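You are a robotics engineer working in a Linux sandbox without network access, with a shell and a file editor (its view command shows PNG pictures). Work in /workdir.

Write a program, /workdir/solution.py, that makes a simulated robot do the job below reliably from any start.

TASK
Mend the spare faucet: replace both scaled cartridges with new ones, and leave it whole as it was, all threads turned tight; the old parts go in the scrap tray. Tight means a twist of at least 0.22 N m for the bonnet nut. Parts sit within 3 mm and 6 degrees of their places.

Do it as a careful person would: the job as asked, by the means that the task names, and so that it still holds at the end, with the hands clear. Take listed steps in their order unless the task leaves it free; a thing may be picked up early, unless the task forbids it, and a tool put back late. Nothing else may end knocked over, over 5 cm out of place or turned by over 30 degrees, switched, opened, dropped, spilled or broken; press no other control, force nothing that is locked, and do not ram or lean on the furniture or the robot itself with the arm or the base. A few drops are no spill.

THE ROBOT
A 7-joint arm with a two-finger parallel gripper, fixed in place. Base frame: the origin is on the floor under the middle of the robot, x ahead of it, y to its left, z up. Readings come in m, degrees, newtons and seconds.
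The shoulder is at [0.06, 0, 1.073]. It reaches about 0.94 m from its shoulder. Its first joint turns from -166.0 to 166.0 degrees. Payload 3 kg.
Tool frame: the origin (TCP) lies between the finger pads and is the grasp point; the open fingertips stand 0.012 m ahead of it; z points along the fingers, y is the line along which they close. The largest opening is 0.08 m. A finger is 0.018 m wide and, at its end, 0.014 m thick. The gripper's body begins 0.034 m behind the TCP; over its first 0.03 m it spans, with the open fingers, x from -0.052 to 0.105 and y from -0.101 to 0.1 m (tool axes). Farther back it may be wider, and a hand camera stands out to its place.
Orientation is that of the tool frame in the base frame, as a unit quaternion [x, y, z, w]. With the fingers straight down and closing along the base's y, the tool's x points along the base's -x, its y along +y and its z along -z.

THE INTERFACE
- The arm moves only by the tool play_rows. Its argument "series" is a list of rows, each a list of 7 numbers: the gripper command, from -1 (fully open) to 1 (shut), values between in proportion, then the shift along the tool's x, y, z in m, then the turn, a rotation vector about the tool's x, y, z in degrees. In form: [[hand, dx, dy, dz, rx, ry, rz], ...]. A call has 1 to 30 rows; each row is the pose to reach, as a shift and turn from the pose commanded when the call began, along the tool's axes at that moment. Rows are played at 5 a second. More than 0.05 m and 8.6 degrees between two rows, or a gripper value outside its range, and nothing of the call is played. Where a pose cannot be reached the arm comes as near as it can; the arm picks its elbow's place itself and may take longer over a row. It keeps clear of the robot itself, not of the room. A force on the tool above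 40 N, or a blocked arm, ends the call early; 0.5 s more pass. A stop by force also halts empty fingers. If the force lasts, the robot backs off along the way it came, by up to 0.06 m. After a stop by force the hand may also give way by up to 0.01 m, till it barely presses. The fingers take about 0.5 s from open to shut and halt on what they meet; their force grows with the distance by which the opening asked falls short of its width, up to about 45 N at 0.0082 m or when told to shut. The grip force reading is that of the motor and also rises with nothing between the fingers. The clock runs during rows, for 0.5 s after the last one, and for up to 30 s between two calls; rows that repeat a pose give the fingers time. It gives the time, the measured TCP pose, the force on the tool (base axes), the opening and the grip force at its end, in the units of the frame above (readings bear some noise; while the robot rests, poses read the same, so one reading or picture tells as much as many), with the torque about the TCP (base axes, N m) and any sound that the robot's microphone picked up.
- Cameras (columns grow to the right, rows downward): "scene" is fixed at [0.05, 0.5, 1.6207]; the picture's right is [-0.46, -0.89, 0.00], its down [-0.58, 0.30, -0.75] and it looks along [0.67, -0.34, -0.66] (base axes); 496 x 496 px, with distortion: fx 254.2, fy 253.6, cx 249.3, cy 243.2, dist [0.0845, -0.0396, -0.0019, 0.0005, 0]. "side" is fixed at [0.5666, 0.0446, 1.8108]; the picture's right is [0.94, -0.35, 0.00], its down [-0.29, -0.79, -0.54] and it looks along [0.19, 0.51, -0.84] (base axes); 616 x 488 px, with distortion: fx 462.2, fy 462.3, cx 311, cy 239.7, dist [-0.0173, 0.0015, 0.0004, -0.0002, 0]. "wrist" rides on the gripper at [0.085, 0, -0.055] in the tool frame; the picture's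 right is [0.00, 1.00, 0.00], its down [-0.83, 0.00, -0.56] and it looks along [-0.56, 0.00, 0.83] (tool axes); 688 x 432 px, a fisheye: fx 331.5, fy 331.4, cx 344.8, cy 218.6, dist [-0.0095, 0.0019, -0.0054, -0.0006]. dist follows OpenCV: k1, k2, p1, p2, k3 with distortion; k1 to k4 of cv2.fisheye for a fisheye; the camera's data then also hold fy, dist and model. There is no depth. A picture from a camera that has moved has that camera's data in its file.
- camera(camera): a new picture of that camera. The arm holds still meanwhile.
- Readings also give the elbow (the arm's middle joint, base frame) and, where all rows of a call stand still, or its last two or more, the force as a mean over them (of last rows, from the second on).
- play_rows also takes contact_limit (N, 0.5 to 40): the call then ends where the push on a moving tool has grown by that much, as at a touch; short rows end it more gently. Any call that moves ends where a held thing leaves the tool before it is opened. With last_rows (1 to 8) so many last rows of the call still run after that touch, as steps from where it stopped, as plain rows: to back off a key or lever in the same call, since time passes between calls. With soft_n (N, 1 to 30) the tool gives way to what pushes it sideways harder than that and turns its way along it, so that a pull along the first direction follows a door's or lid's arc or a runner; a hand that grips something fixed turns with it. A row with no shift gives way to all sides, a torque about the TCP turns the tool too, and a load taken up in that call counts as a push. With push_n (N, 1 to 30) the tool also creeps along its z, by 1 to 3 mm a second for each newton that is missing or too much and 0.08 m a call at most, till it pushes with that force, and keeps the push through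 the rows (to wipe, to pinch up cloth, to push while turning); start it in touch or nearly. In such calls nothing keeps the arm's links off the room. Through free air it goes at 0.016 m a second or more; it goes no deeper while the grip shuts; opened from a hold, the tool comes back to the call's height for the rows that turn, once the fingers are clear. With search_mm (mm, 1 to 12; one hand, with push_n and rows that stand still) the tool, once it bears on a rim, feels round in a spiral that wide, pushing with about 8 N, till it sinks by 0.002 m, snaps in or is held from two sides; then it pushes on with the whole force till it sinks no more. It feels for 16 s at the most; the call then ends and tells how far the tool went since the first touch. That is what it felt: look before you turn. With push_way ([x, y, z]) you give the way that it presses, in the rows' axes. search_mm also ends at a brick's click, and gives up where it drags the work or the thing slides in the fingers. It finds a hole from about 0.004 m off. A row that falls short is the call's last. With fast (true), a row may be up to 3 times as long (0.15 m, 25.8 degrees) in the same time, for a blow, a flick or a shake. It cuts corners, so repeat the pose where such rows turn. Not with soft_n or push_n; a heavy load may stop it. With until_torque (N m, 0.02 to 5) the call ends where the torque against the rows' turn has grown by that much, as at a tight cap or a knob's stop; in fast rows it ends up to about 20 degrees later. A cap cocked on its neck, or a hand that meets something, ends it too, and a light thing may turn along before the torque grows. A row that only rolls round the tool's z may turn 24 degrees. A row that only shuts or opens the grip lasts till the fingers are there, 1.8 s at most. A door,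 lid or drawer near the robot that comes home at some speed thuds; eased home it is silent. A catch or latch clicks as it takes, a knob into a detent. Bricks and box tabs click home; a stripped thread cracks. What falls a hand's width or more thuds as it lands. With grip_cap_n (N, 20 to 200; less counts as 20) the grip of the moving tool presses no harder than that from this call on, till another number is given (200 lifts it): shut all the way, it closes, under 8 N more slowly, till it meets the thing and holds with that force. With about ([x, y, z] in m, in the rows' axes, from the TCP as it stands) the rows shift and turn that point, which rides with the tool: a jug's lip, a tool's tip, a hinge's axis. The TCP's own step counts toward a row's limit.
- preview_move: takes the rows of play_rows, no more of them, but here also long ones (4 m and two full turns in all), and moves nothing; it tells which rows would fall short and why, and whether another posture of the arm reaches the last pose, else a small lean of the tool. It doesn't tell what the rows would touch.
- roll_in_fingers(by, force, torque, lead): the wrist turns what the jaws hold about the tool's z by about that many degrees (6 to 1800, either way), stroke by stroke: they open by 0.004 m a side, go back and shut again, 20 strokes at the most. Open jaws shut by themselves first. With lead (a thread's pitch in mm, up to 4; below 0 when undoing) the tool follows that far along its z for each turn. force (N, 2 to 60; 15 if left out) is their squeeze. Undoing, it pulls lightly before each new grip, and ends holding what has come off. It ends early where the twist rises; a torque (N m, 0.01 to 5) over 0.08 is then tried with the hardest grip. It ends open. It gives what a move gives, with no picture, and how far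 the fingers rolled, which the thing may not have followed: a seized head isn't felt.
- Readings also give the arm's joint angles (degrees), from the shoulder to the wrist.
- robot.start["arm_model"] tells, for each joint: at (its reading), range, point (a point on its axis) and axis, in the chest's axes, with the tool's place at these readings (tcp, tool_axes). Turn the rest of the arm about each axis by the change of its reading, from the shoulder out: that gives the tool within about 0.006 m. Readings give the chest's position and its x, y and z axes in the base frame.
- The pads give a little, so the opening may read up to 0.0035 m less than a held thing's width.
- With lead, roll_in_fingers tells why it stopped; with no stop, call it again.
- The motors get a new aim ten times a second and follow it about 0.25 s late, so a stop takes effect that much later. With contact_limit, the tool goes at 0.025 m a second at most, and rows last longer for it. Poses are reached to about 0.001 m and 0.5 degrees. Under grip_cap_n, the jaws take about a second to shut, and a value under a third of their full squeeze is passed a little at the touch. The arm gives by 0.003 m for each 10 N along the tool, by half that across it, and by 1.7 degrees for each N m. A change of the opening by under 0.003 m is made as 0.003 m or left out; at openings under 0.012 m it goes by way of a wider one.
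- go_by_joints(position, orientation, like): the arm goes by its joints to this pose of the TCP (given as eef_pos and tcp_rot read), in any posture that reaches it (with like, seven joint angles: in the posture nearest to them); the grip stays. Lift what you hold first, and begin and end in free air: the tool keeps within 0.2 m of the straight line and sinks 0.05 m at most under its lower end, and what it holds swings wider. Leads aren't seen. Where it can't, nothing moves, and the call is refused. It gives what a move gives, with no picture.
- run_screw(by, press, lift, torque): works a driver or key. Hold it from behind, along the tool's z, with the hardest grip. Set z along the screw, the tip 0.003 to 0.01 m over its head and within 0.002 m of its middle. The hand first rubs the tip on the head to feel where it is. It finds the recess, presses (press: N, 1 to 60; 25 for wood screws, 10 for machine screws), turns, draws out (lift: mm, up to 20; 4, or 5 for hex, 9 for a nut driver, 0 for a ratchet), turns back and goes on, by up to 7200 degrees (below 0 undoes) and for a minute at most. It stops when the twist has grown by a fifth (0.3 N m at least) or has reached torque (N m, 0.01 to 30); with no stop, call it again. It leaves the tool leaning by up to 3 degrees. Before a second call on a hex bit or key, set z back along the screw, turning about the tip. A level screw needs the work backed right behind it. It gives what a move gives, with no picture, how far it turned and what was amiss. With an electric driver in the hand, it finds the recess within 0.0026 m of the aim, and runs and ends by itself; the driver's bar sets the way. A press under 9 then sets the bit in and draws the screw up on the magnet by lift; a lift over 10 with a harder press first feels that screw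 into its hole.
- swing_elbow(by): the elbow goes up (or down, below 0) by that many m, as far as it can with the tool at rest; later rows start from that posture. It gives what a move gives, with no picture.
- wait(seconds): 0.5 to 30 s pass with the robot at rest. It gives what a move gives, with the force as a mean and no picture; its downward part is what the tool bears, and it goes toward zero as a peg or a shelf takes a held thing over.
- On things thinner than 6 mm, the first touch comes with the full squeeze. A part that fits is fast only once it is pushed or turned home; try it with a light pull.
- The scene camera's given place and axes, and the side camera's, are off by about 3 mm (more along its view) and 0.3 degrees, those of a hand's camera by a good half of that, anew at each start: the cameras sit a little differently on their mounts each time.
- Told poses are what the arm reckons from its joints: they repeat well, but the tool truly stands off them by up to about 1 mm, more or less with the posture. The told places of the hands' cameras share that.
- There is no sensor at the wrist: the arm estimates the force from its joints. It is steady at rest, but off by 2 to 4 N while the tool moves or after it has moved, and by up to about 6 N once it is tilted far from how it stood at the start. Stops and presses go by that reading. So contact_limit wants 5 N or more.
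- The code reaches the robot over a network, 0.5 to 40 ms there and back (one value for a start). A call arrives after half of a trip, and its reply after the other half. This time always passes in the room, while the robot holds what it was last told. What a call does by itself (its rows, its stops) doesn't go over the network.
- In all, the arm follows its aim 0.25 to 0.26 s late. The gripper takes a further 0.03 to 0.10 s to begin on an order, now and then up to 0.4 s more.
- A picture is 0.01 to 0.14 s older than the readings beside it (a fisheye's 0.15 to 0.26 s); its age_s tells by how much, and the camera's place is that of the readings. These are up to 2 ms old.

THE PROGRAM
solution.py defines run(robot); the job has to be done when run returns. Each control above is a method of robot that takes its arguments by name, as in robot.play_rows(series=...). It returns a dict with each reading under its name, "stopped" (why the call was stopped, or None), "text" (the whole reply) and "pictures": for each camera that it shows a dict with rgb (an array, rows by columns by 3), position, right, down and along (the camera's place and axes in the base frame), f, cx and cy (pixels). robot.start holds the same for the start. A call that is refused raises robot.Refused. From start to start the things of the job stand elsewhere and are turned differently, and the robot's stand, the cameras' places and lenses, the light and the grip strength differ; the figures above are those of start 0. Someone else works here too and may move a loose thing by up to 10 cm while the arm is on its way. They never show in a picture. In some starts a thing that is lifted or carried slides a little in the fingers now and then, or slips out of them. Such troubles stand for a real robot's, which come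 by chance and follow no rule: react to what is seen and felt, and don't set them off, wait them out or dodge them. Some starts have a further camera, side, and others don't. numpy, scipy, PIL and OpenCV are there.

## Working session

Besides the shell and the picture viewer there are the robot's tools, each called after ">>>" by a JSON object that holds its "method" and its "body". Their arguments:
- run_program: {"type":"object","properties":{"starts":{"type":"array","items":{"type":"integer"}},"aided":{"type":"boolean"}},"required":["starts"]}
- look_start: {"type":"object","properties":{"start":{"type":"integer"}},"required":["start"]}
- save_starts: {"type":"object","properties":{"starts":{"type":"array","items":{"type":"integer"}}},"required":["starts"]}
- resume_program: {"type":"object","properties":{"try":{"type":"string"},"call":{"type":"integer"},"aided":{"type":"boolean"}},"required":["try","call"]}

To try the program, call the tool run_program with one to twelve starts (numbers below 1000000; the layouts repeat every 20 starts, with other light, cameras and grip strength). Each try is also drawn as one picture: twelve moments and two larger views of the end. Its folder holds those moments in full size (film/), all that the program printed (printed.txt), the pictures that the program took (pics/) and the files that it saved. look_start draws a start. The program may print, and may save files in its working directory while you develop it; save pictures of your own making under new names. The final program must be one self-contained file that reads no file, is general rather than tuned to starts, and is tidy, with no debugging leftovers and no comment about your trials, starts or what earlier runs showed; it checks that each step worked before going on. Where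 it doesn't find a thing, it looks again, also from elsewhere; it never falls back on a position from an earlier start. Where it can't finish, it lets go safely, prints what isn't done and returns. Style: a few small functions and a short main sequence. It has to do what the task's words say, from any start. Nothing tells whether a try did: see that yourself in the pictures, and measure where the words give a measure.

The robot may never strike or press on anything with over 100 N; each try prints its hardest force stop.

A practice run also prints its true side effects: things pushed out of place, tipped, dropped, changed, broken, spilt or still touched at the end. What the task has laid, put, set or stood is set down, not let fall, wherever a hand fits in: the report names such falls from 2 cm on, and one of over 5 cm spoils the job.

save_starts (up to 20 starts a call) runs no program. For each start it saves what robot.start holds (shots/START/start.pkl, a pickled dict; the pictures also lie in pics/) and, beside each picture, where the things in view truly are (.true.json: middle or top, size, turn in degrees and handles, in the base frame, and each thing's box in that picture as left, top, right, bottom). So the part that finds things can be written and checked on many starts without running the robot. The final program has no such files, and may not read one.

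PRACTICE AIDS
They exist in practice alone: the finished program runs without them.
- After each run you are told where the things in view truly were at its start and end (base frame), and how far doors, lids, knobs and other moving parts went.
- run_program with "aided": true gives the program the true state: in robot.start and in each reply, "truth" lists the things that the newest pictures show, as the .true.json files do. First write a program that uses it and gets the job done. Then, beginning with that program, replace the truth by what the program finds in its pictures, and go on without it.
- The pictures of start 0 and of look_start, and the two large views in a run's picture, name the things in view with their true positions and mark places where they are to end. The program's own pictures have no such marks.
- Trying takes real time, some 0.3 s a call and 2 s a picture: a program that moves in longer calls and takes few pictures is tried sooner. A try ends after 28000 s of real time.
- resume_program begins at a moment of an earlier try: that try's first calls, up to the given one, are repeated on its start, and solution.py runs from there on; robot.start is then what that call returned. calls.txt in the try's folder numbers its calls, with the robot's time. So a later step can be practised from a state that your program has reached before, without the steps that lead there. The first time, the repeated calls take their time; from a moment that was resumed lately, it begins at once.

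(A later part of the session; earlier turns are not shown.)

```bash
cd /workdir; mkdir -p v; python3 -c "
import cv2,numpy as np
ims=[cv2.imread(f'shots/{s}/pics/000_scene.png') for s in range(20)]
print([i.shape for i in ims])
print([cv2.imread(f'shots/{s}/pics/000_wrist.png').shape for s in range(20)])
print([cv2.imread(f'shots/{s}/pics/000_side.png').shape for s in range(20)])
def tile(ims,n,w,h):
    ims=[cv2.resize(i,(w,h),interpolation=cv2.INTER_CUBIC) for i in ims]
    while len(ims)%n: ims.append(np.zeros_like(ims[0]))
    return np.vstack([np.hstack(ims[i:i+n]) for i in range(0,len(ims),n)])
cv2.imwrite('v/scenes0.png',tile(ims[:12],4,496,496))
cv2.imwrite('v/scenes1.png',tile(ims[12:],4,496,496))
ims=[cv2.imread(f'shots/{s}/pics/000_wrist.png') for s in range(20)]
cv2.imwrite('v/wr0.png',tile(ims[:12],3,688,432))
ims=[cv2.imread(f'shots/{s}/pics/000_side.png') for s in range(20)]
cv2.imwrite('v/side0.png',tile(ims[:12],4,500,400))
"
```

```text
[(496, 496, 3), (496, 496, 3), (496, 496, 3), (496, 496, 3), (496, 496, 3), (496, 496, 3), (496, 496, 3), (496, 496, 3), (496, 496, 3), (496, 496, 3), (496, 496, 3), (496, 496, 3), (496, 496, 3), (496, 496, 3), (496, 496, 3), (496, 496, 3), (496, 496, 3), (496, 496, 3), (496, 496, 3), (496, 496, 3)]
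[(432, 688, 3), (432, 688, 3), (432, 688, 3), (432, 688, 3), (432, 688, 3), (432, 688, 3), (432, 688, 3), (432, 688, 3), (432, 688, 3), (432, 688, 3), (432, 688, 3), (432, 688, 3), (432, 688, 3), (432, 688, 3), (432, 688, 3), (432, 688, 3), (432, 688, 3), (432, 688, 3), (432, 688, 3), (432, 688, 3)]
[(488, 616, 3), (488, 616, 3), (488, 616, 3), (488, 616, 3), (488, 616, 3), (488, 616, 3), (488, 616, 3), (488, 616, 3), (488, 616, 3), (488, 616, 3), (488, 616, 3), (488, 616, 3), (488, 616, 3), (488, 616, 3), (488, 616, 3), (488, 616, 3), (488, 616, 3), (488, 616, 3), (488, 616, 3), (488, 616, 3)]
```

View /workdir/v/scenes0.png

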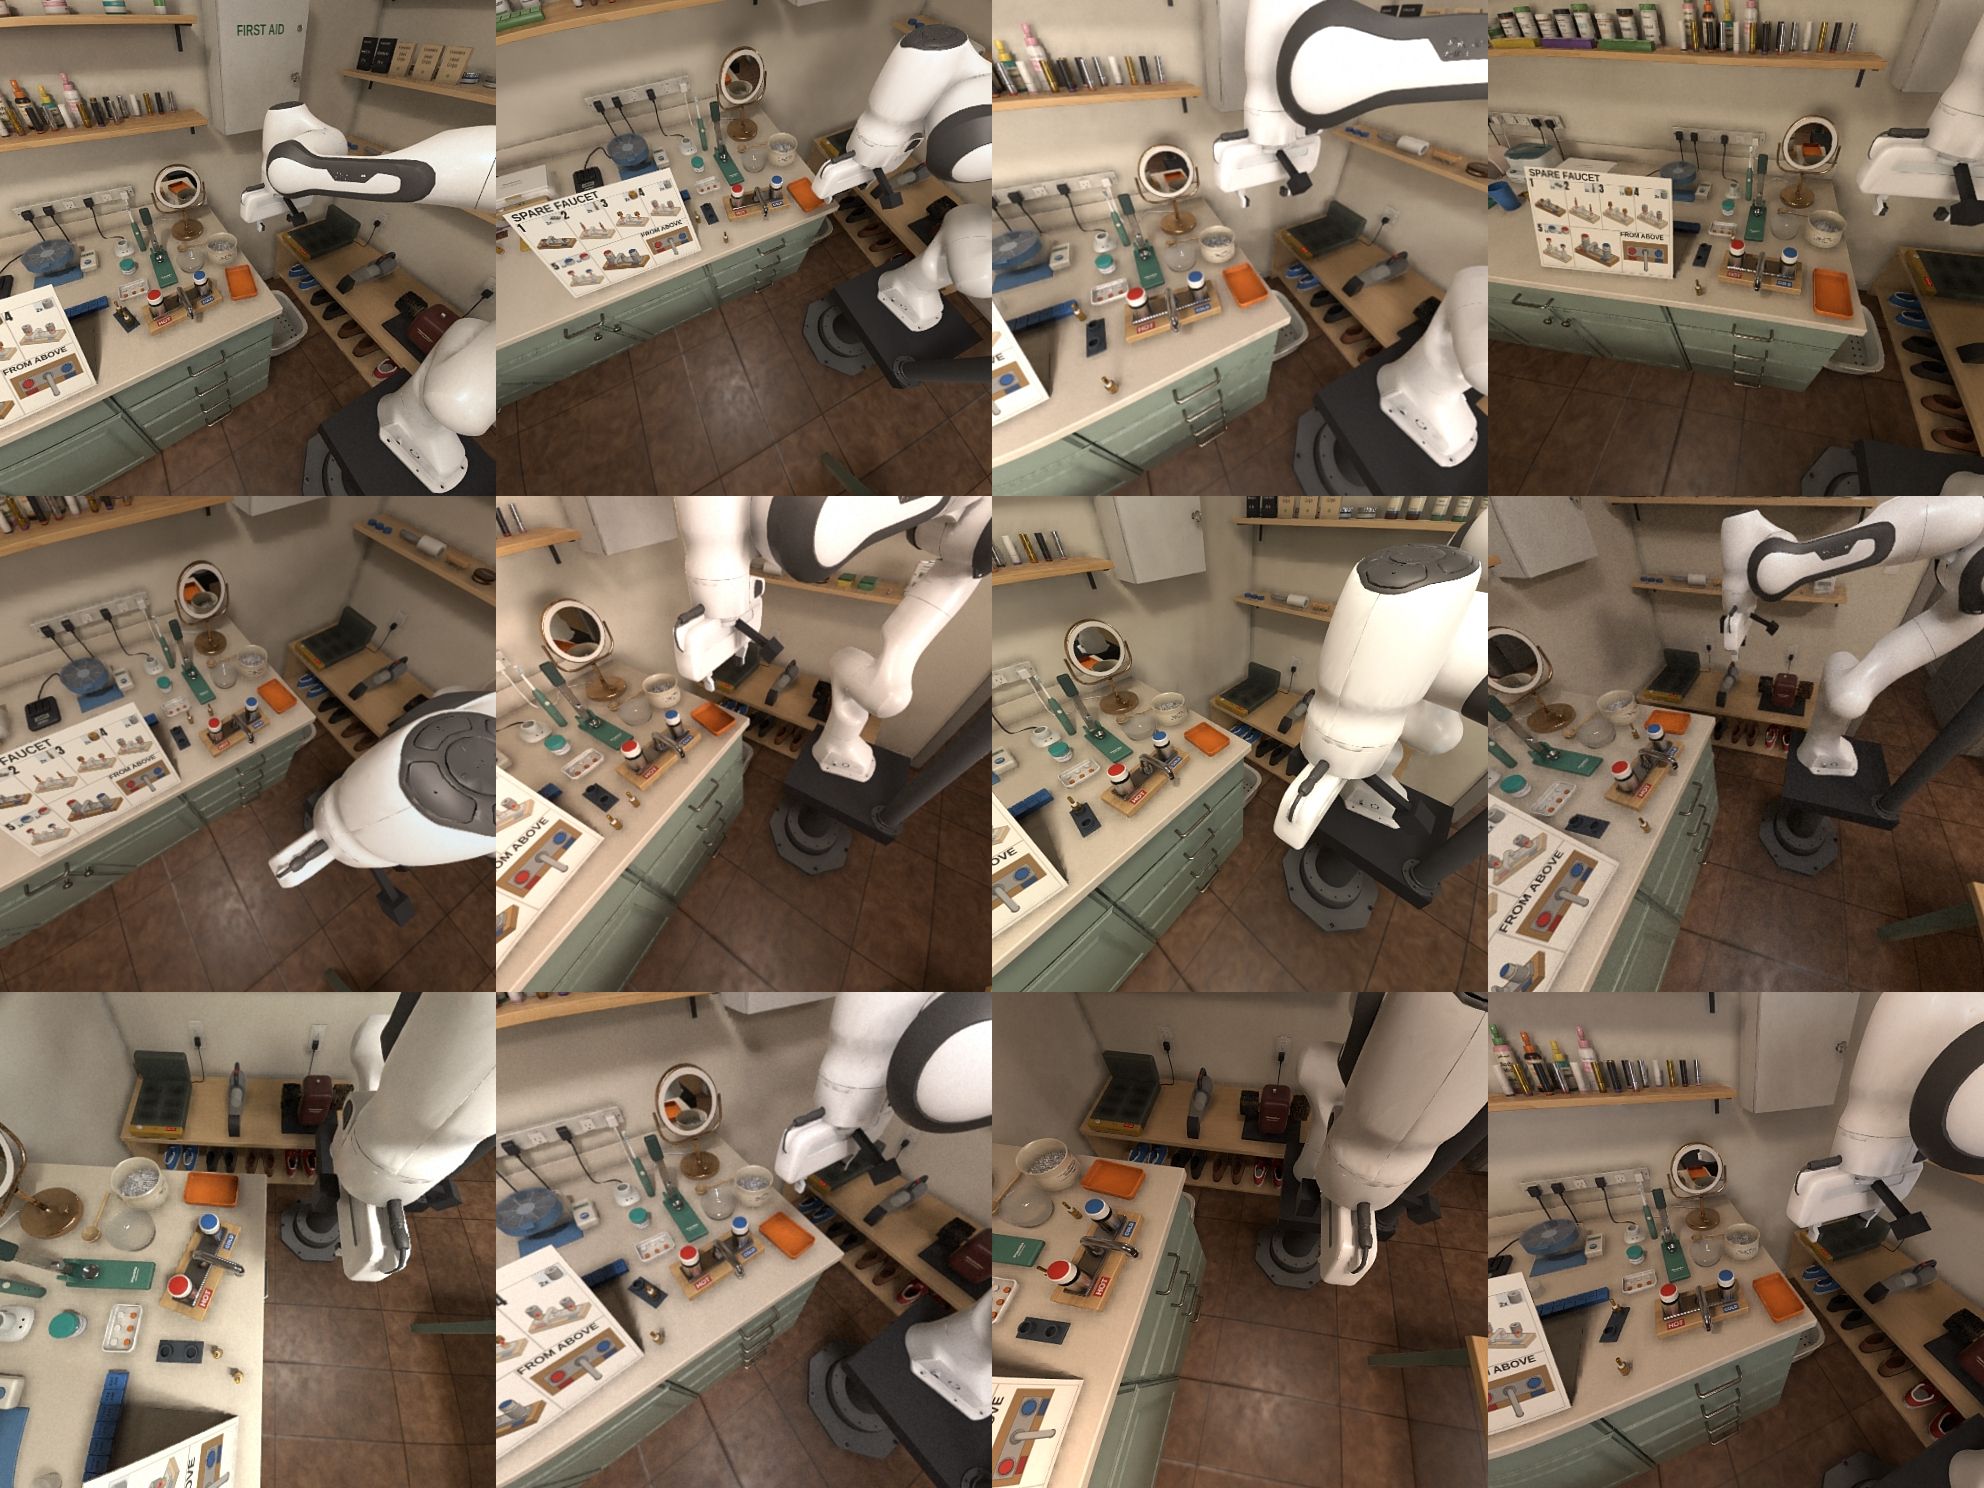

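View /workdir/v/wr0.png

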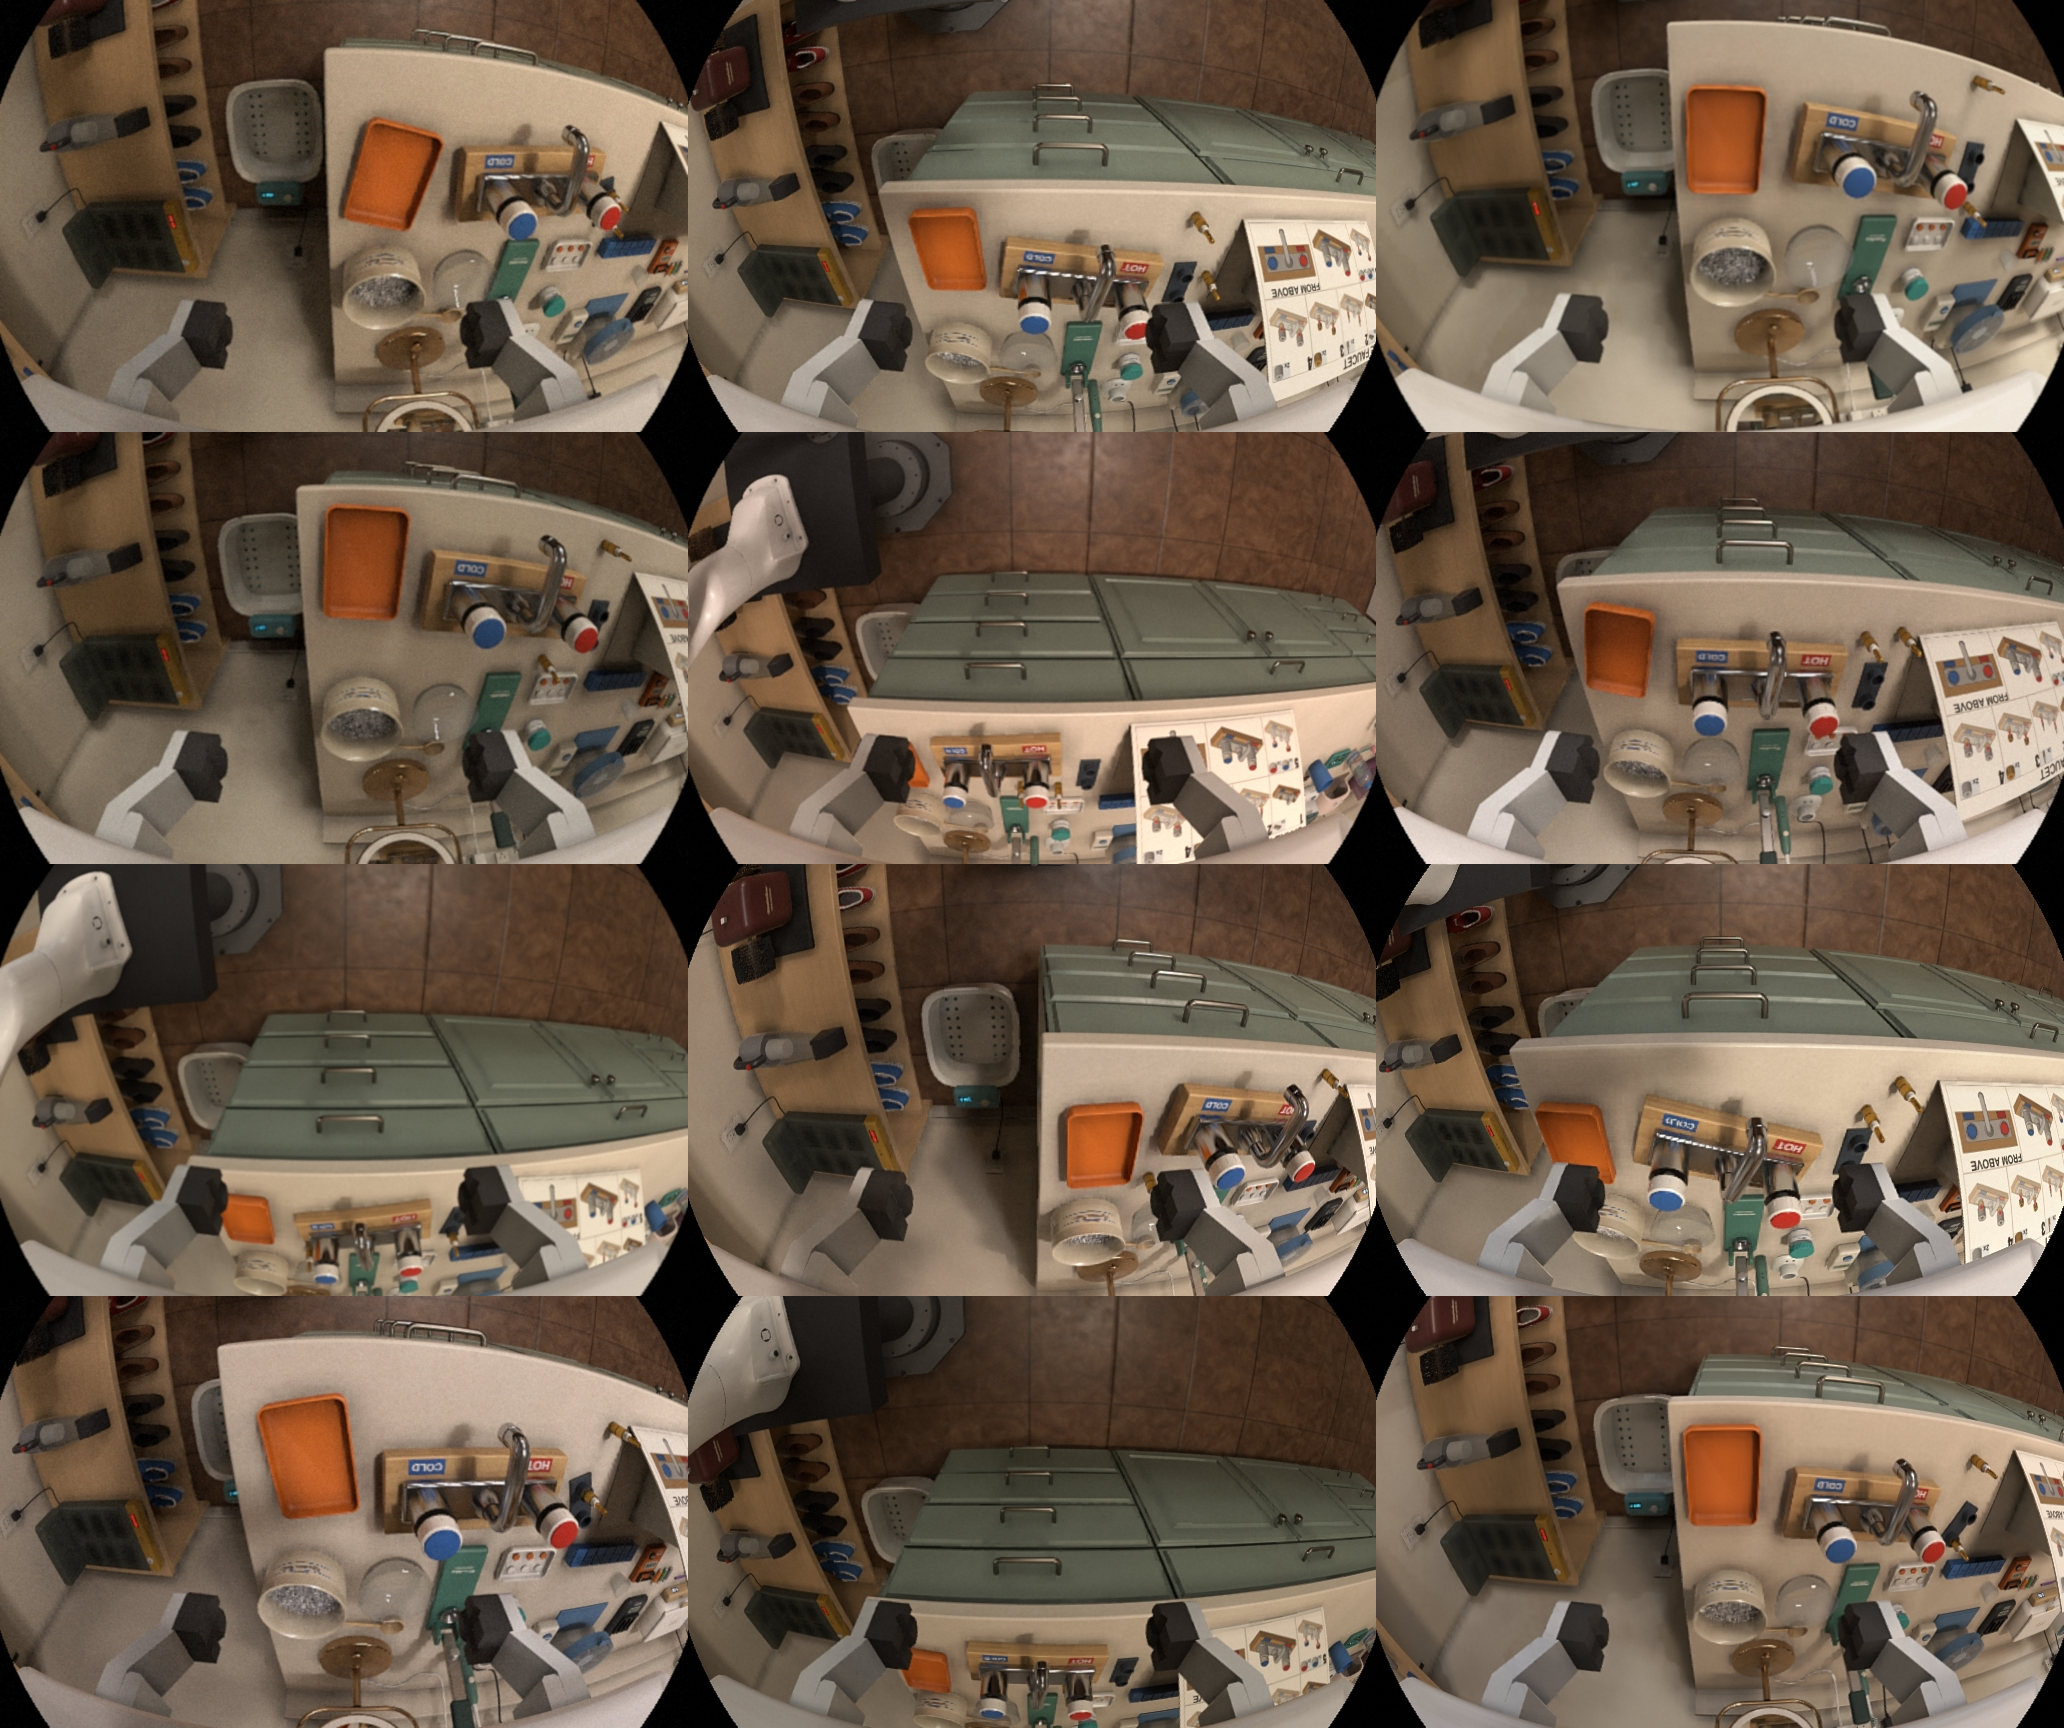

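```bash
cd /workdir; cat > lib0.py <<'EOF'
import numpy as np, cv2
from scipy.spatial.transform import Rotation as Rot

DOWN = Rot.from_quat([0, 1, 0, 0])
def down(yaw=0.0, pitch=0.0):
    return Rot.from_euler('z', yaw, degrees=True) * DOWN * Rot.from_euler('y', pitch, degrees=True)

class Arm:
    def __init__(s, robot):
        s.robot = robot; s.take(robot.start); s.hand = -1.0 if s.width > 0.07 else 1.0; s.n = 0
    def take(s, r):
        s.r = r
        s.p = np.array(r['eef_pos'], float); s.R = Rot.from_quat(r['tcp_rot'])
        s.width = r['grip_width']
        return r
    def log(s, tag):
        r = s.r
        print(f"[{r['time']:.1f}] {tag}: p={np.round(s.p,4).tolist()} yaw={s.yaw():.1f} F={r['wrist_force']} M={r['moment']} w={r['grip_width']} gf={r['gripper_force']} j={r['joint angles']} stopped={r['stopped']}")
    def yaw(s):
        return (s.R * DOWN.inv()).as_euler('zyx', degrees=True)[0]
    def go(s, p, R=None, hand=None, step=0.04, **kw):
        R = s.R if R is None else R
        if hand is not None: s.hand = hand
        while True:
            d = s.R.inv().apply(np.array(p) - s.p); rv = (s.R.inv() * R).as_rotvec(degrees=True)
            n = int(max(1, np.ceil(np.linalg.norm(d) / step), np.ceil(np.linalg.norm(rv) / 8)))
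            rows = [[s.hand, *(d * i / n), *(rv * i / n)] for i in range(1, min(n, 30) + 1)]
            s.take(s.robot.play_rows(series=[[float(x) for x in r] for r in rows], **kw))
            if n <= 30 or s.r['stopped']: return s.r
    def grip(s, width, **kw):
        s.hand = float(np.clip(1 - width / 0.04, -1, 1))
        return s.take(s.robot.play_rows(series=[[s.hand, 0, 0, 0, 0, 0, 0]], **kw))
    def snap(s, cam='wrist'):
        r = s.robot.camera(camera=cam)
        return r['pictures'][cam]
EOF
cat > mk.sh <<'EOF'
#!/bin/bash
cat lib0.py "$1" > solution.py
EOF
chmod +x mk.sh
cat > e1.py <<'EOF'

def run(robot):
    a = Arm(robot)
    a.go([0.55, 0.385, 1.15]); a.log('a'); print(a.r['text']); print(a.r.keys(), list(a.r['pictures']))
    a.snap()
    a.go([0.641, 0.385, 1.04]); a.log('b'); a.snap()
    a.go([0.641, 0.385, 1.15]); 
    a.go([0.66, 0.62, 1.15], down(90)); a.log('c'); a.snap()
    a.go([0.66, 0.62, 1.02], down(90)); a.log('c'); a.snap()
    a.go([0.66, 0.62, 1.2], down(90));
    a.go([0.45, 0.62, 1.25], down(0)); 
    a.go([0.40, 0.80, 1.2], down(0,-20)); a.log('d'); a.snap()
    a.go([0.44, 0.85, 1.15], down(15,-20)); a.log('d'); a.snap()
    a.go([0.42, 0.87, 1.08], down(15,-20)); a.log('d'); a.snap()
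    a.snap('scene'); a.snap('side')
EOF
./mk.sh e1.py
```

```text
(no output)
```

>>> {"method": "run_program", "body": {"starts": [0], "aided": true}}

```text
start 0: the program ran to its end; ended at 16 s after 19 calls; force stops 0; side effects: none; picture: runs/002_start0/film.png
truly, at the start (base frame, m): spare faucet middle [0.606, 0.457, 0.919], turned -86.0 degrees; brass cartridge middle [0.648, 0.632, 0.9], turned -70.0 degrees; trim sleeve middle [0.629, 0.534, 0.928], turned -86.0 degrees; brass cartridge middle [0.701, 0.651, 0.9], turned -70.0 degrees; trim sleeve middle [0.641, 0.385, 0.928], turned -86.0 degrees; hot knob middle [0.629, 0.534, 0.968], turned -86.0 degrees; cold knob middle [0.641, 0.385, 0.968], turned -86.0 degrees; scrap tray top [0.636, 0.237, 0.864], turned -103.0 degrees; scrap tray middle [0.636, 0.237, 0.872], turned -103.0 degrees; salt crock middle [0.818, 0.235, 0.898], turned -90.0 degrees
truly, at the end (base frame, m): spare faucet middle [0.606, 0.457, 0.919], turned -86.0 degrees; brass cartridge middle [0.648, 0.632, 0.9], turned -70.0 degrees; trim sleeve middle [0.629, 0.534, 0.928], turned -86.0 degrees; brass cartridge middle [0.701, 0.651, 0.9], turned -70.0 degrees; trim sleeve middle [0.641, 0.385, 0.928], turned -86.0 degrees; hot knob middle [0.629, 0.534, 0.968], turned -86.0 degrees; cold knob middle [0.641, 0.385, 0.968], turned -86.0 degrees; scrap tray top [0.636, 0.237, 0.864], turned -103.0 degrees; cartridge holder middle [0.674, 0.642, 0.871], turned -70.0 degrees; vitamin tablet middle [0.776, 0.574, 0.867], turned -90.0 degrees; vitamin tablet middle [0.776, 0.602, 0.867], turned -90.0 degrees; saturday morning lid middle [0.772, 0.701, 0.884], turned to -0.0 degrees (shut 0.0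, open 110.0); vitamin tablet middle [0.776, 0.63, 0.867], turned -90.0 degrees; friday morning lid middle [0.772, 0.727, 0.884], turned to -0.0 degrees (shut 0.0, open 110.0); tablet dish middle [0.79, 0.6, 0.868], turned -90.0 degrees; calcium tablet middle [0.804, 0.574, 0.867], turned -90.0 degrees
truly, parts that move: tablet press lever turns from 0 (shut) to 95 (open) degrees: 95 at the start, 95 to 95 on the way, 95 at the end; saturday morning lid turns from 0 (shut) to 110 (open) degrees: -0 at the start, -0 to -0 on the way, -0 at the end; friday morning lid turns from 0 (shut) to 110 (open) degrees: -0 at the start, -0 to -0 on the way, -0 at the end
[2.5] a: p=[0.55, 0.3839, 1.1495] yaw=0.0 F=[-0.2, -1.1, -0.2] M=[0.21, -0.14, 0.1] w=0.0799 gf=0.1 j=[27.4, 11.4, 11.9, 92.5, -2.4, 76.5, 39.6] stopped=None
time: 2.5
eef_pos: [0.55, 0.3839, 1.1495]
tcp_rot: [0.0, 1.0, 0.0, 0.0]
wrist_force: [-0.2, -1.1, -0.2]
moment: [0.21, -0.14, 0.1]
grip_width: 0.0799
gripper_force: 0.1
joint angles: [27.4, 11.4, 11.9, 92.5, -2.4, 76.5, 39.6]
elbow: [0.1781, 0.0799, 1.3668]
joints allow a turn about the tool's z of: [80.0, -250.0]
chest position: [-0.0001, -0.0001, 1.0728]
chest axes: [[1.0, 0.0, 0.0], [0.0, 1.0, 0.0], [0.0, 0.0, 1.0]]
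dict_keys(['stopped', 'text', 'time', 'eef_pos', 'tcp_rot', 'wrist_force', 'moment', 'grip_width', 'gripper_force', 'joint angles', 'elbow', "joints allow a turn about the tool's z of", 'chest position', 'chest axes', 'truth', 'pictures']) []
[4.6] b: p=[0.641, 0.3862, 1.0415] yaw=0.0 F=[0.6, -0.7, -1.4] M=[-0.05, -0.11, 0.02] w=0.0799 gf=0.1 j=[26.0, 28.6, 9.8, 83.2, -5.0, 68.7, 36.4] stopped=None
[8.8] c: p=[0.6469, 0.4646, 1.1499] yaw=31.0 F=[0.5, 0.0, -1.0] M=[0.0, -0.03, 0.19] w=0.0799 gf=0.0 j=[35.3, 54.8, 12.5, 22.4, -10.4, 103.3, 9.1] stopped=None
[9.5] c: p=[0.6461, 0.4705, 1.1433] yaw=33.5 F=[-1.1, -0.2, -0.8] M=[0.04, -0.15, -0.01] w=0.0799 gf=0.1 j=[35.3, 54.3, 12.7, 24.3, -10.4, 101.8, 7.1] stopped=None
[13.2] d: p=[0.5495, 0.5503, 1.1874] yaw=18.1 F=[0.6, -1.1, -0.2] M=[-0.03, 0.09, 0.04] w=0.0799 gf=0.1 j=[46.3, 48.4, 7.4, 28.1, -6.8, 102.6, 31.6] stopped=None
[14.7] d: p=[0.5439, 0.5602, 1.1863] yaw=18.1 F=[-0.4, -0.4, -1.0] M=[0.14, -0.04, 0.09] w=0.0799 gf=0.2 j=[47.3, 48.8, 7.3, 27.7, -7.1, 101.9, 32.4] stopped=None
[15.5] d: p=[0.5321, 0.5849, 1.175] yaw=18.0 F=[-0.4, -0.6, -1.4] M=[-0.06, -0.13, -0.12] w=0.0799 gf=0.1 j=[51.0, 48.6, 2.1, 30.2, -3.8, 98.0, 33.7] stopped=None
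```

```bash
cd /workdir; ls runs/002_start0 runs/002_start0/*/; cat runs/002_start0/calls.txt
```

```text
runs/002_start0:
calls.txt
film
film.png
pics
printed.txt
solution.py

runs/002_start0/film/:
00_0s.png
01_0s.png
02_7s.png
03_7s.png
04_7s.png
05_12s.png
06_12s.png
07_15s.png
08_15s.png
09_15s.png
10_16s.png
11_16s.png

runs/002_start0/pics/:
000_scene.json
000_scene.png
000_side.json
000_side.png
000_wrist.json
000_wrist.png
002_wrist.json
002_wrist.png
004_wrist.json
004_wrist.png
008_wrist.json
008_wrist.png
010_wrist.json
010_wrist.png
015_wrist.json
015_wrist.png
017_wrist.json
017_wrist.png
019_wrist.json
019_wrist.png
020_scene.json
020_scene.png
021_side.json
021_side.png
1 2.5 s play_rows
2 2.5 s camera
3 4.6 s play_rows
4 4.6 s camera
5 6.5 s play_rows
6 8.8 s play_rows
7 8.8 s camera
8 9.5 s play_rows
9 9.5 s camera
10 10.3 s play_rows
11 12.4 s play_rows
12 13.2 s play_rows
13 13.2 s camera
14 14.7 s play_rows
15 14.7 s camera
16 15.5 s play_rows
17 15.5 s camera
18 15.5 s camera
19 15.5 s camera
```

View /workdir/runs/002_start0/film.png

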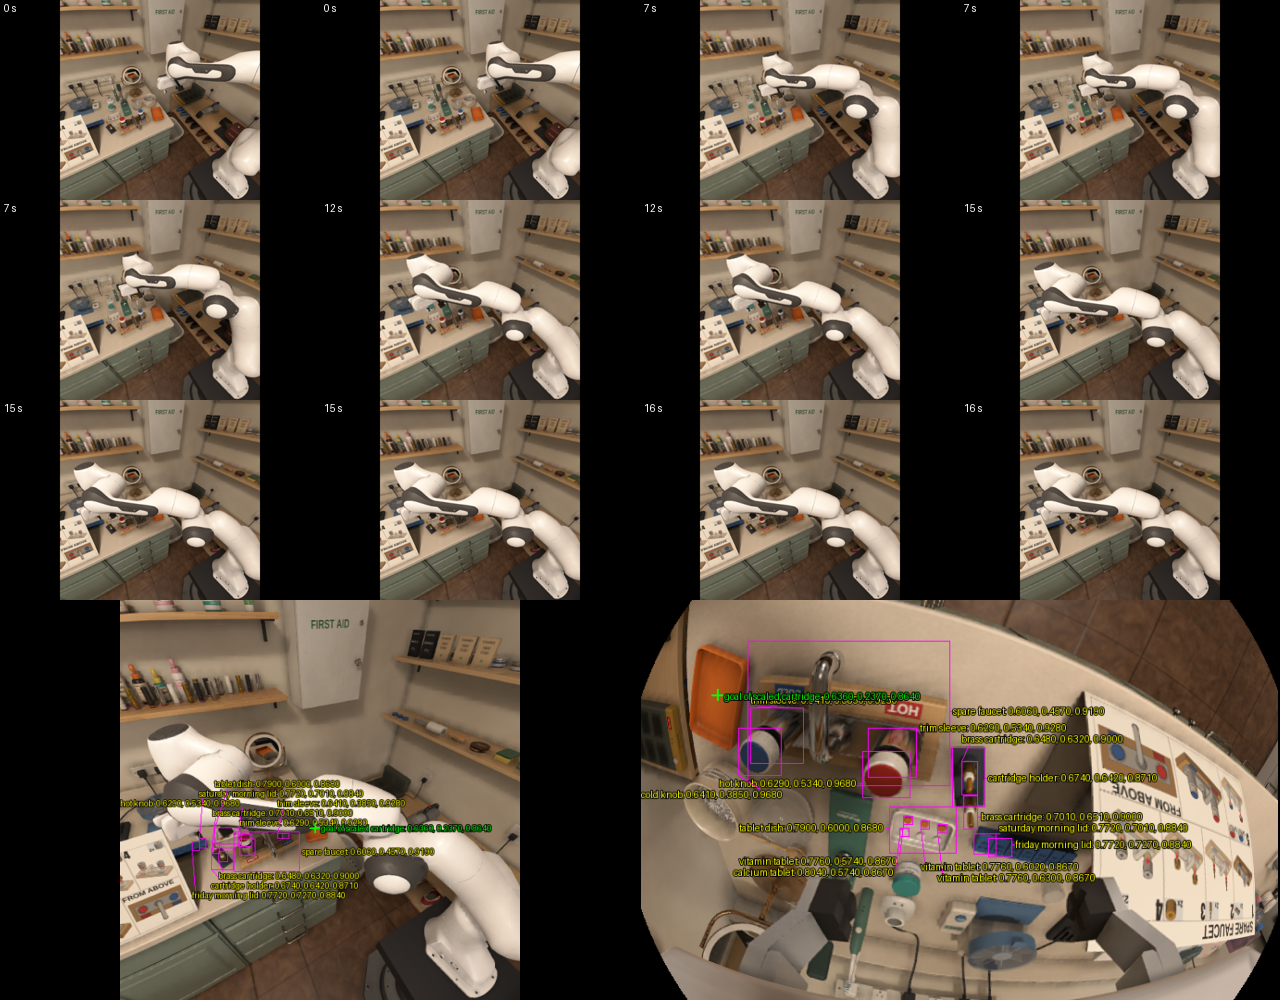

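```bash
cd /workdir; cat > e2.py <<'EOF'

def run(robot):
    a = Arm(robot)
    a.go([0.28, 0.5, 1.2], down(20)); a.log('a'); a.snap()
    a.go([0.33, 0.72, 1.15], down(10,15)); a.log('a'); a.snap()
    a.go([0.36, 0.76, 1.10], down(0,0)); a.log('a'); a.snap()
    a.go([0.30, 0.72, 1.10], down(0,0)); a.log('a'); a.snap()
    a.go([0.30, 0.4, 1.15], down(0,0)); a.log('a'); 
    a.go([0.506, 0.417, 1.10], down(0,0)); a.log('a'); a.snap()
    a.go([0.506, 0.417, 1.02], down(0,0)); a.log('a'); a.snap()
    a.go([0.506, 0.417, 1.10], down(0,0)); a.log('a'); 
    a.go([0.44, 0.527, 1.10], down(0,0)); a.log('a'); 
    a.go([0.44, 0.527, 0.98], down(0,0)); a.log('a'); a.snap()
    a.go([0.44, 0.527, 0.94], down(0,0)); a.log('a'); a.snap()
EOF
./mk.sh e2.py
```

```text
(no output)
```

>>> {"method": "run_program", "body": {"starts": [18], "aided": true}}

```text
start 18: the program ran to its end; ended at 19 s after 19 calls; force stops 0; side effects: none; picture: runs/003_start18/film.png
truly, at the start (base frame, m): spare faucet middle [0.475, 0.342, 0.919], turned -91.0 degrees; brass cartridge middle [0.44, 0.527, 0.894], turned 126.0 degrees; trim sleeve middle [0.506, 0.417, 0.928], turned -91.0 degrees; brass cartridge middle [0.623, 0.443, 0.894], turned -165.0 degrees; trim sleeve middle [0.503, 0.267, 0.928], turned -91.0 degrees; hot knob middle [0.506, 0.417, 0.968], turned -91.0 degrees; cold knob middle [0.503, 0.267, 0.968], turned -91.0 degrees; scrap tray top [0.47, 0.13, 0.864], turned -80.0 degrees
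truly, at the end (base frame, m): spare faucet middle [0.475, 0.342, 0.919], turned -91.0 degrees; brass cartridge middle [0.44, 0.527, 0.894], turned 126.0 degrees; trim sleeve middle [0.506, 0.417, 0.928], turned -91.0 degrees; brass cartridge middle [0.623, 0.443, 0.894], turned -165.0 degrees; trim sleeve middle [0.503, 0.267, 0.928], turned -91.0 degrees; hot knob middle [0.506, 0.417, 0.968], turned -91.0 degrees; cold knob middle [0.503, 0.267, 0.968], turned -91.0 degrees; scrap tray top [0.47, 0.13, 0.864], turned -80.0 degrees; cartridge holder middle [0.555, 0.545, 0.871], turned -90.0 degrees; vitamin tablet middle [0.676, 0.53, 0.867], turned -90.0 degrees; vitamin tablet middle [0.676, 0.502, 0.867], turned -90.0 degrees; saturday morning lid middle [0.673, 0.601, 0.884], turned to -0.0 degrees (shut 0.0, open 110.0); vitamin tablet middle [0.676, 0.474, 0.867], turned -90.0 degrees; friday morning lid middle [0.673, 0.627, 0.884], turned to -0.0 degrees (shut 0.0, open 110.0); tablet dish middle [0.69, 0.5, 0.868], turned -90.0 degrees; thursday morning lid middle [0.673, 0.654, 0.884], turned to -0.0 degrees (shut 0.0, open 110.0)
truly, parts that move: wednesday morning lid turns from 0 (shut) to 110 (open) degrees: -0 at the start, -0 to -0 on the way, -0 at the end; thursday morning lid turns from 0 (shut) to 110 (open) degrees: -0 at the start, -0 to -0 on the way, -0 at the end; tuesday morning lid turns from 0 (shut) to 110 (open) degrees: -0 at the start, -0 to -0 on the way, -0 at the end; friday morning lid turns from 0 (shut) to 110 (open) degrees: -0 at the start, -0 to -0 on the way, -0 at the end; monday morning lid turns from 0 (shut) to 110 (open) degrees: -0 at the start, -0 to -0 on the way, -0 at the end; sunday morning lid turns from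 0 (shut) to 110 (open) degrees: -0 at the start, -0 to -0 on the way, -0 at the end; saturday morning lid turns from 0 (shut) to 110 (open) degrees: -0 at the start, -0 to -0 on the way, -0 at the end
[2.1] a: p=[0.2802, 0.4995, 1.2008] yaw=20.0 F=[0.2, -0.9, -1.3] M=[0.07, -0.06, -0.04] w=0.0799 gf=0.1 j=[61.3, -3.0, 4.7, 102.9, 0.4, 80.3, 45.9] stopped=None
[4.0] a: p=[0.319, 0.6706, 1.1599] yaw=12.4 F=[-1.0, -0.4, 0.6] M=[0.02, -0.3, 0.08] w=0.0799 gf=0.1 j=[63.8, 50.6, 6.7, 27.3, 4.7, 108.5, 57.3] stopped=None
[4.8] a: p=[0.3199, 0.6717, 1.1572] yaw=12.0 F=[-0.6, -0.4, 0.5] M=[0.11, -0.11, 0.03] w=0.0799 gf=0.1 j=[63.9, 50.5, 6.5, 27.8, 4.5, 107.9, 57.7] stopped=None
[6.7] a: p=[0.2996, 0.7217, 1.1006] yaw=0.1 F=[-0.2, -0.4, 1.0] M=[0.06, -0.09, 0.01] w=0.0799 gf=0.0 j=[69.3, 46.8, 5.0, 43.9, -3.6, 89.2, 72.7] stopped=None
[9.9] a: p=[0.299, 0.4002, 1.1502] yaw=-0.2 F=[0.7, -1.0, 1.7] M=[0.12, -0.04, -0.11] w=0.0799 gf=0.2 j=[56.6, -16.9, 2.3, 125.2, 0.7, 71.6, 58.8] stopped=None
[12.4] a: p=[0.5053, 0.4169, 1.0994] yaw=-0.1 F=[0.0, -0.4, -0.1] M=[0.11, -0.01, -0.01] w=0.0799 gf=0.1 j=[47.4, 9.8, -4.6, 101.6, 0.9, 68.8, 42.6] stopped=None
[14.1] a: p=[0.5062, 0.4167, 1.0196] yaw=-0.1 F=[0.7, -0.7, 0.1] M=[0.07, 0.04, 0.08] w=0.0799 gf=0.2 j=[50.2, 13.6, -7.7, 108.5, 2.2, 58.2, 41.7] stopped=None
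[15.3] a: p=[0.5061, 0.4163, 1.0997] yaw=0.2 F=[-0.1, 0.0, -1.0] M=[0.13, 0.04, -0.11] w=0.0799 gf=0.0 j=[49.9, 9.7, -7.3, 101.8, 1.1, 68.4, 42.1] stopped=None
[16.6] a: p=[0.4402, 0.5277, 1.1009] yaw=0.2 F=[1.1, -0.8, 0.6] M=[0.08, 0.09, 0.02] w=0.0799 gf=0.1 j=[56.1, 17.2, -2.0, 91.1, 0.2, 71.7, 53.9] stopped=None
[17.9] a: p=[0.4388, 0.5267, 0.9798] yaw=-0.3 F=[0.7, -0.8, 1.1] M=[0.14, 0.11, -0.01] w=0.0799 gf=0.0 j=[57.3, 22.3, -3.5, 102.0, 2.2, 55.5, 53.1] stopped=None
[18.9] a: p=[0.44, 0.528, 0.9403] yaw=0.2 F=[0.7, -1.9, 0.6] M=[0.09, 0.07, 0.07] w=0.0799 gf=0.0 j=[57.1, 25.7, -3.2, 102.8, 2.0, 51.7, 52.7] stopped=None
```

View /workdir/runs/002_start0/pics/004_wrist.png

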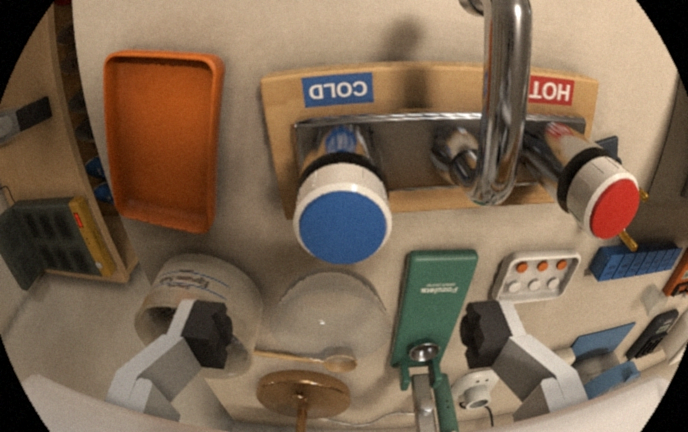

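```bash
cd /workdir; ls runs/003_start18/pics; cat > tile.py <<'EOF'
import sys,cv2,numpy as np
# usage: tile.py out ncol scale [crop=x0,y0,x1,y1] [rot] files...
out=sys.argv[1]; n=int(sys.argv[2]); sc=float(sys.argv[3]); fs=sys.argv[4:]
crop=None; rot=False
while fs and (fs[0].startswith('crop=') or fs[0]=='rot'):
    if fs[0]=='rot': rot=True
    else: crop=[int(v) for v in fs[0][5:].split(',')]
    fs=fs[1:]
ims=[]
for f in fs:
    i=cv2.imread(f)
    if crop: i=i[crop[1]:crop[3],crop[0]:crop[2]]
    if rot: i=i[::-1,::-1]
    i=cv2.resize(i,None,fx=sc,fy=sc,interpolation=cv2.INTER_CUBIC)
    p=f.split('/'); cv2.putText(i,(p[-3] if len(p)>2 else '')+' '+p[-1][:-4],(3,14),0,0.45,(0,255,255),1)
    ims.append(i)
h=max(i.shape[0] for i in ims); w=max(i.shape[1] for i in ims)
ims=[cv2.copyMakeBorder(i,0,h-i.shape[0],0,w-i.shape[1],0) for i in ims]
while len(ims)%n: ims.append(np.zeros_like(ims[0]))
cv2.imwrite(out,np.vstack([np.hstack(ims[i:i+n]) for i in range(0,len(ims),n)]))
EOF
python3 tile.py v/a.png 2 1.4 rot runs/003_start18/pics/0{02,04,06,08,11,13,17,19}_wrist.png
```

```text
000_scene.json
000_scene.png
000_side.json
000_side.png
000_wrist.json
000_wrist.png
002_wrist.json
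002_wrist.png
004_wrist.json
004_wrist.png
006_wrist.json
006_wrist.png
009_wrist.json
009_wrist.png
013_wrist.json
013_wrist.png
015_wrist.json
015_wrist.png
020_wrist.json
020_wrist.png
022_wrist.json
022_wrist.png[ WARN:0@0.086] global loadsave.cpp:275 findDecoder imread_('runs/003_start18/pics/008_wrist.png'): can't open/read file: check file path/integrity
Traceback (most recent call last):
  File "/workdir/tile.py", line 13, in <module>
    if rot: i=i[::-1,::-1]
              ~^^^^^^^^^^^
TypeError: 'NoneType' object is not subscriptable
```

View /workdir/v/a.png

```text
The path /workdir/v/a.png does not exist. Please provide a valid path.
```

```bash
cd /workdir; python3 tile.py v/a.png 2 1.4 rot runs/003_start18/pics/0{02,04,06,09,13,15,20,22}_wrist.png
```

```text
(no output)
```

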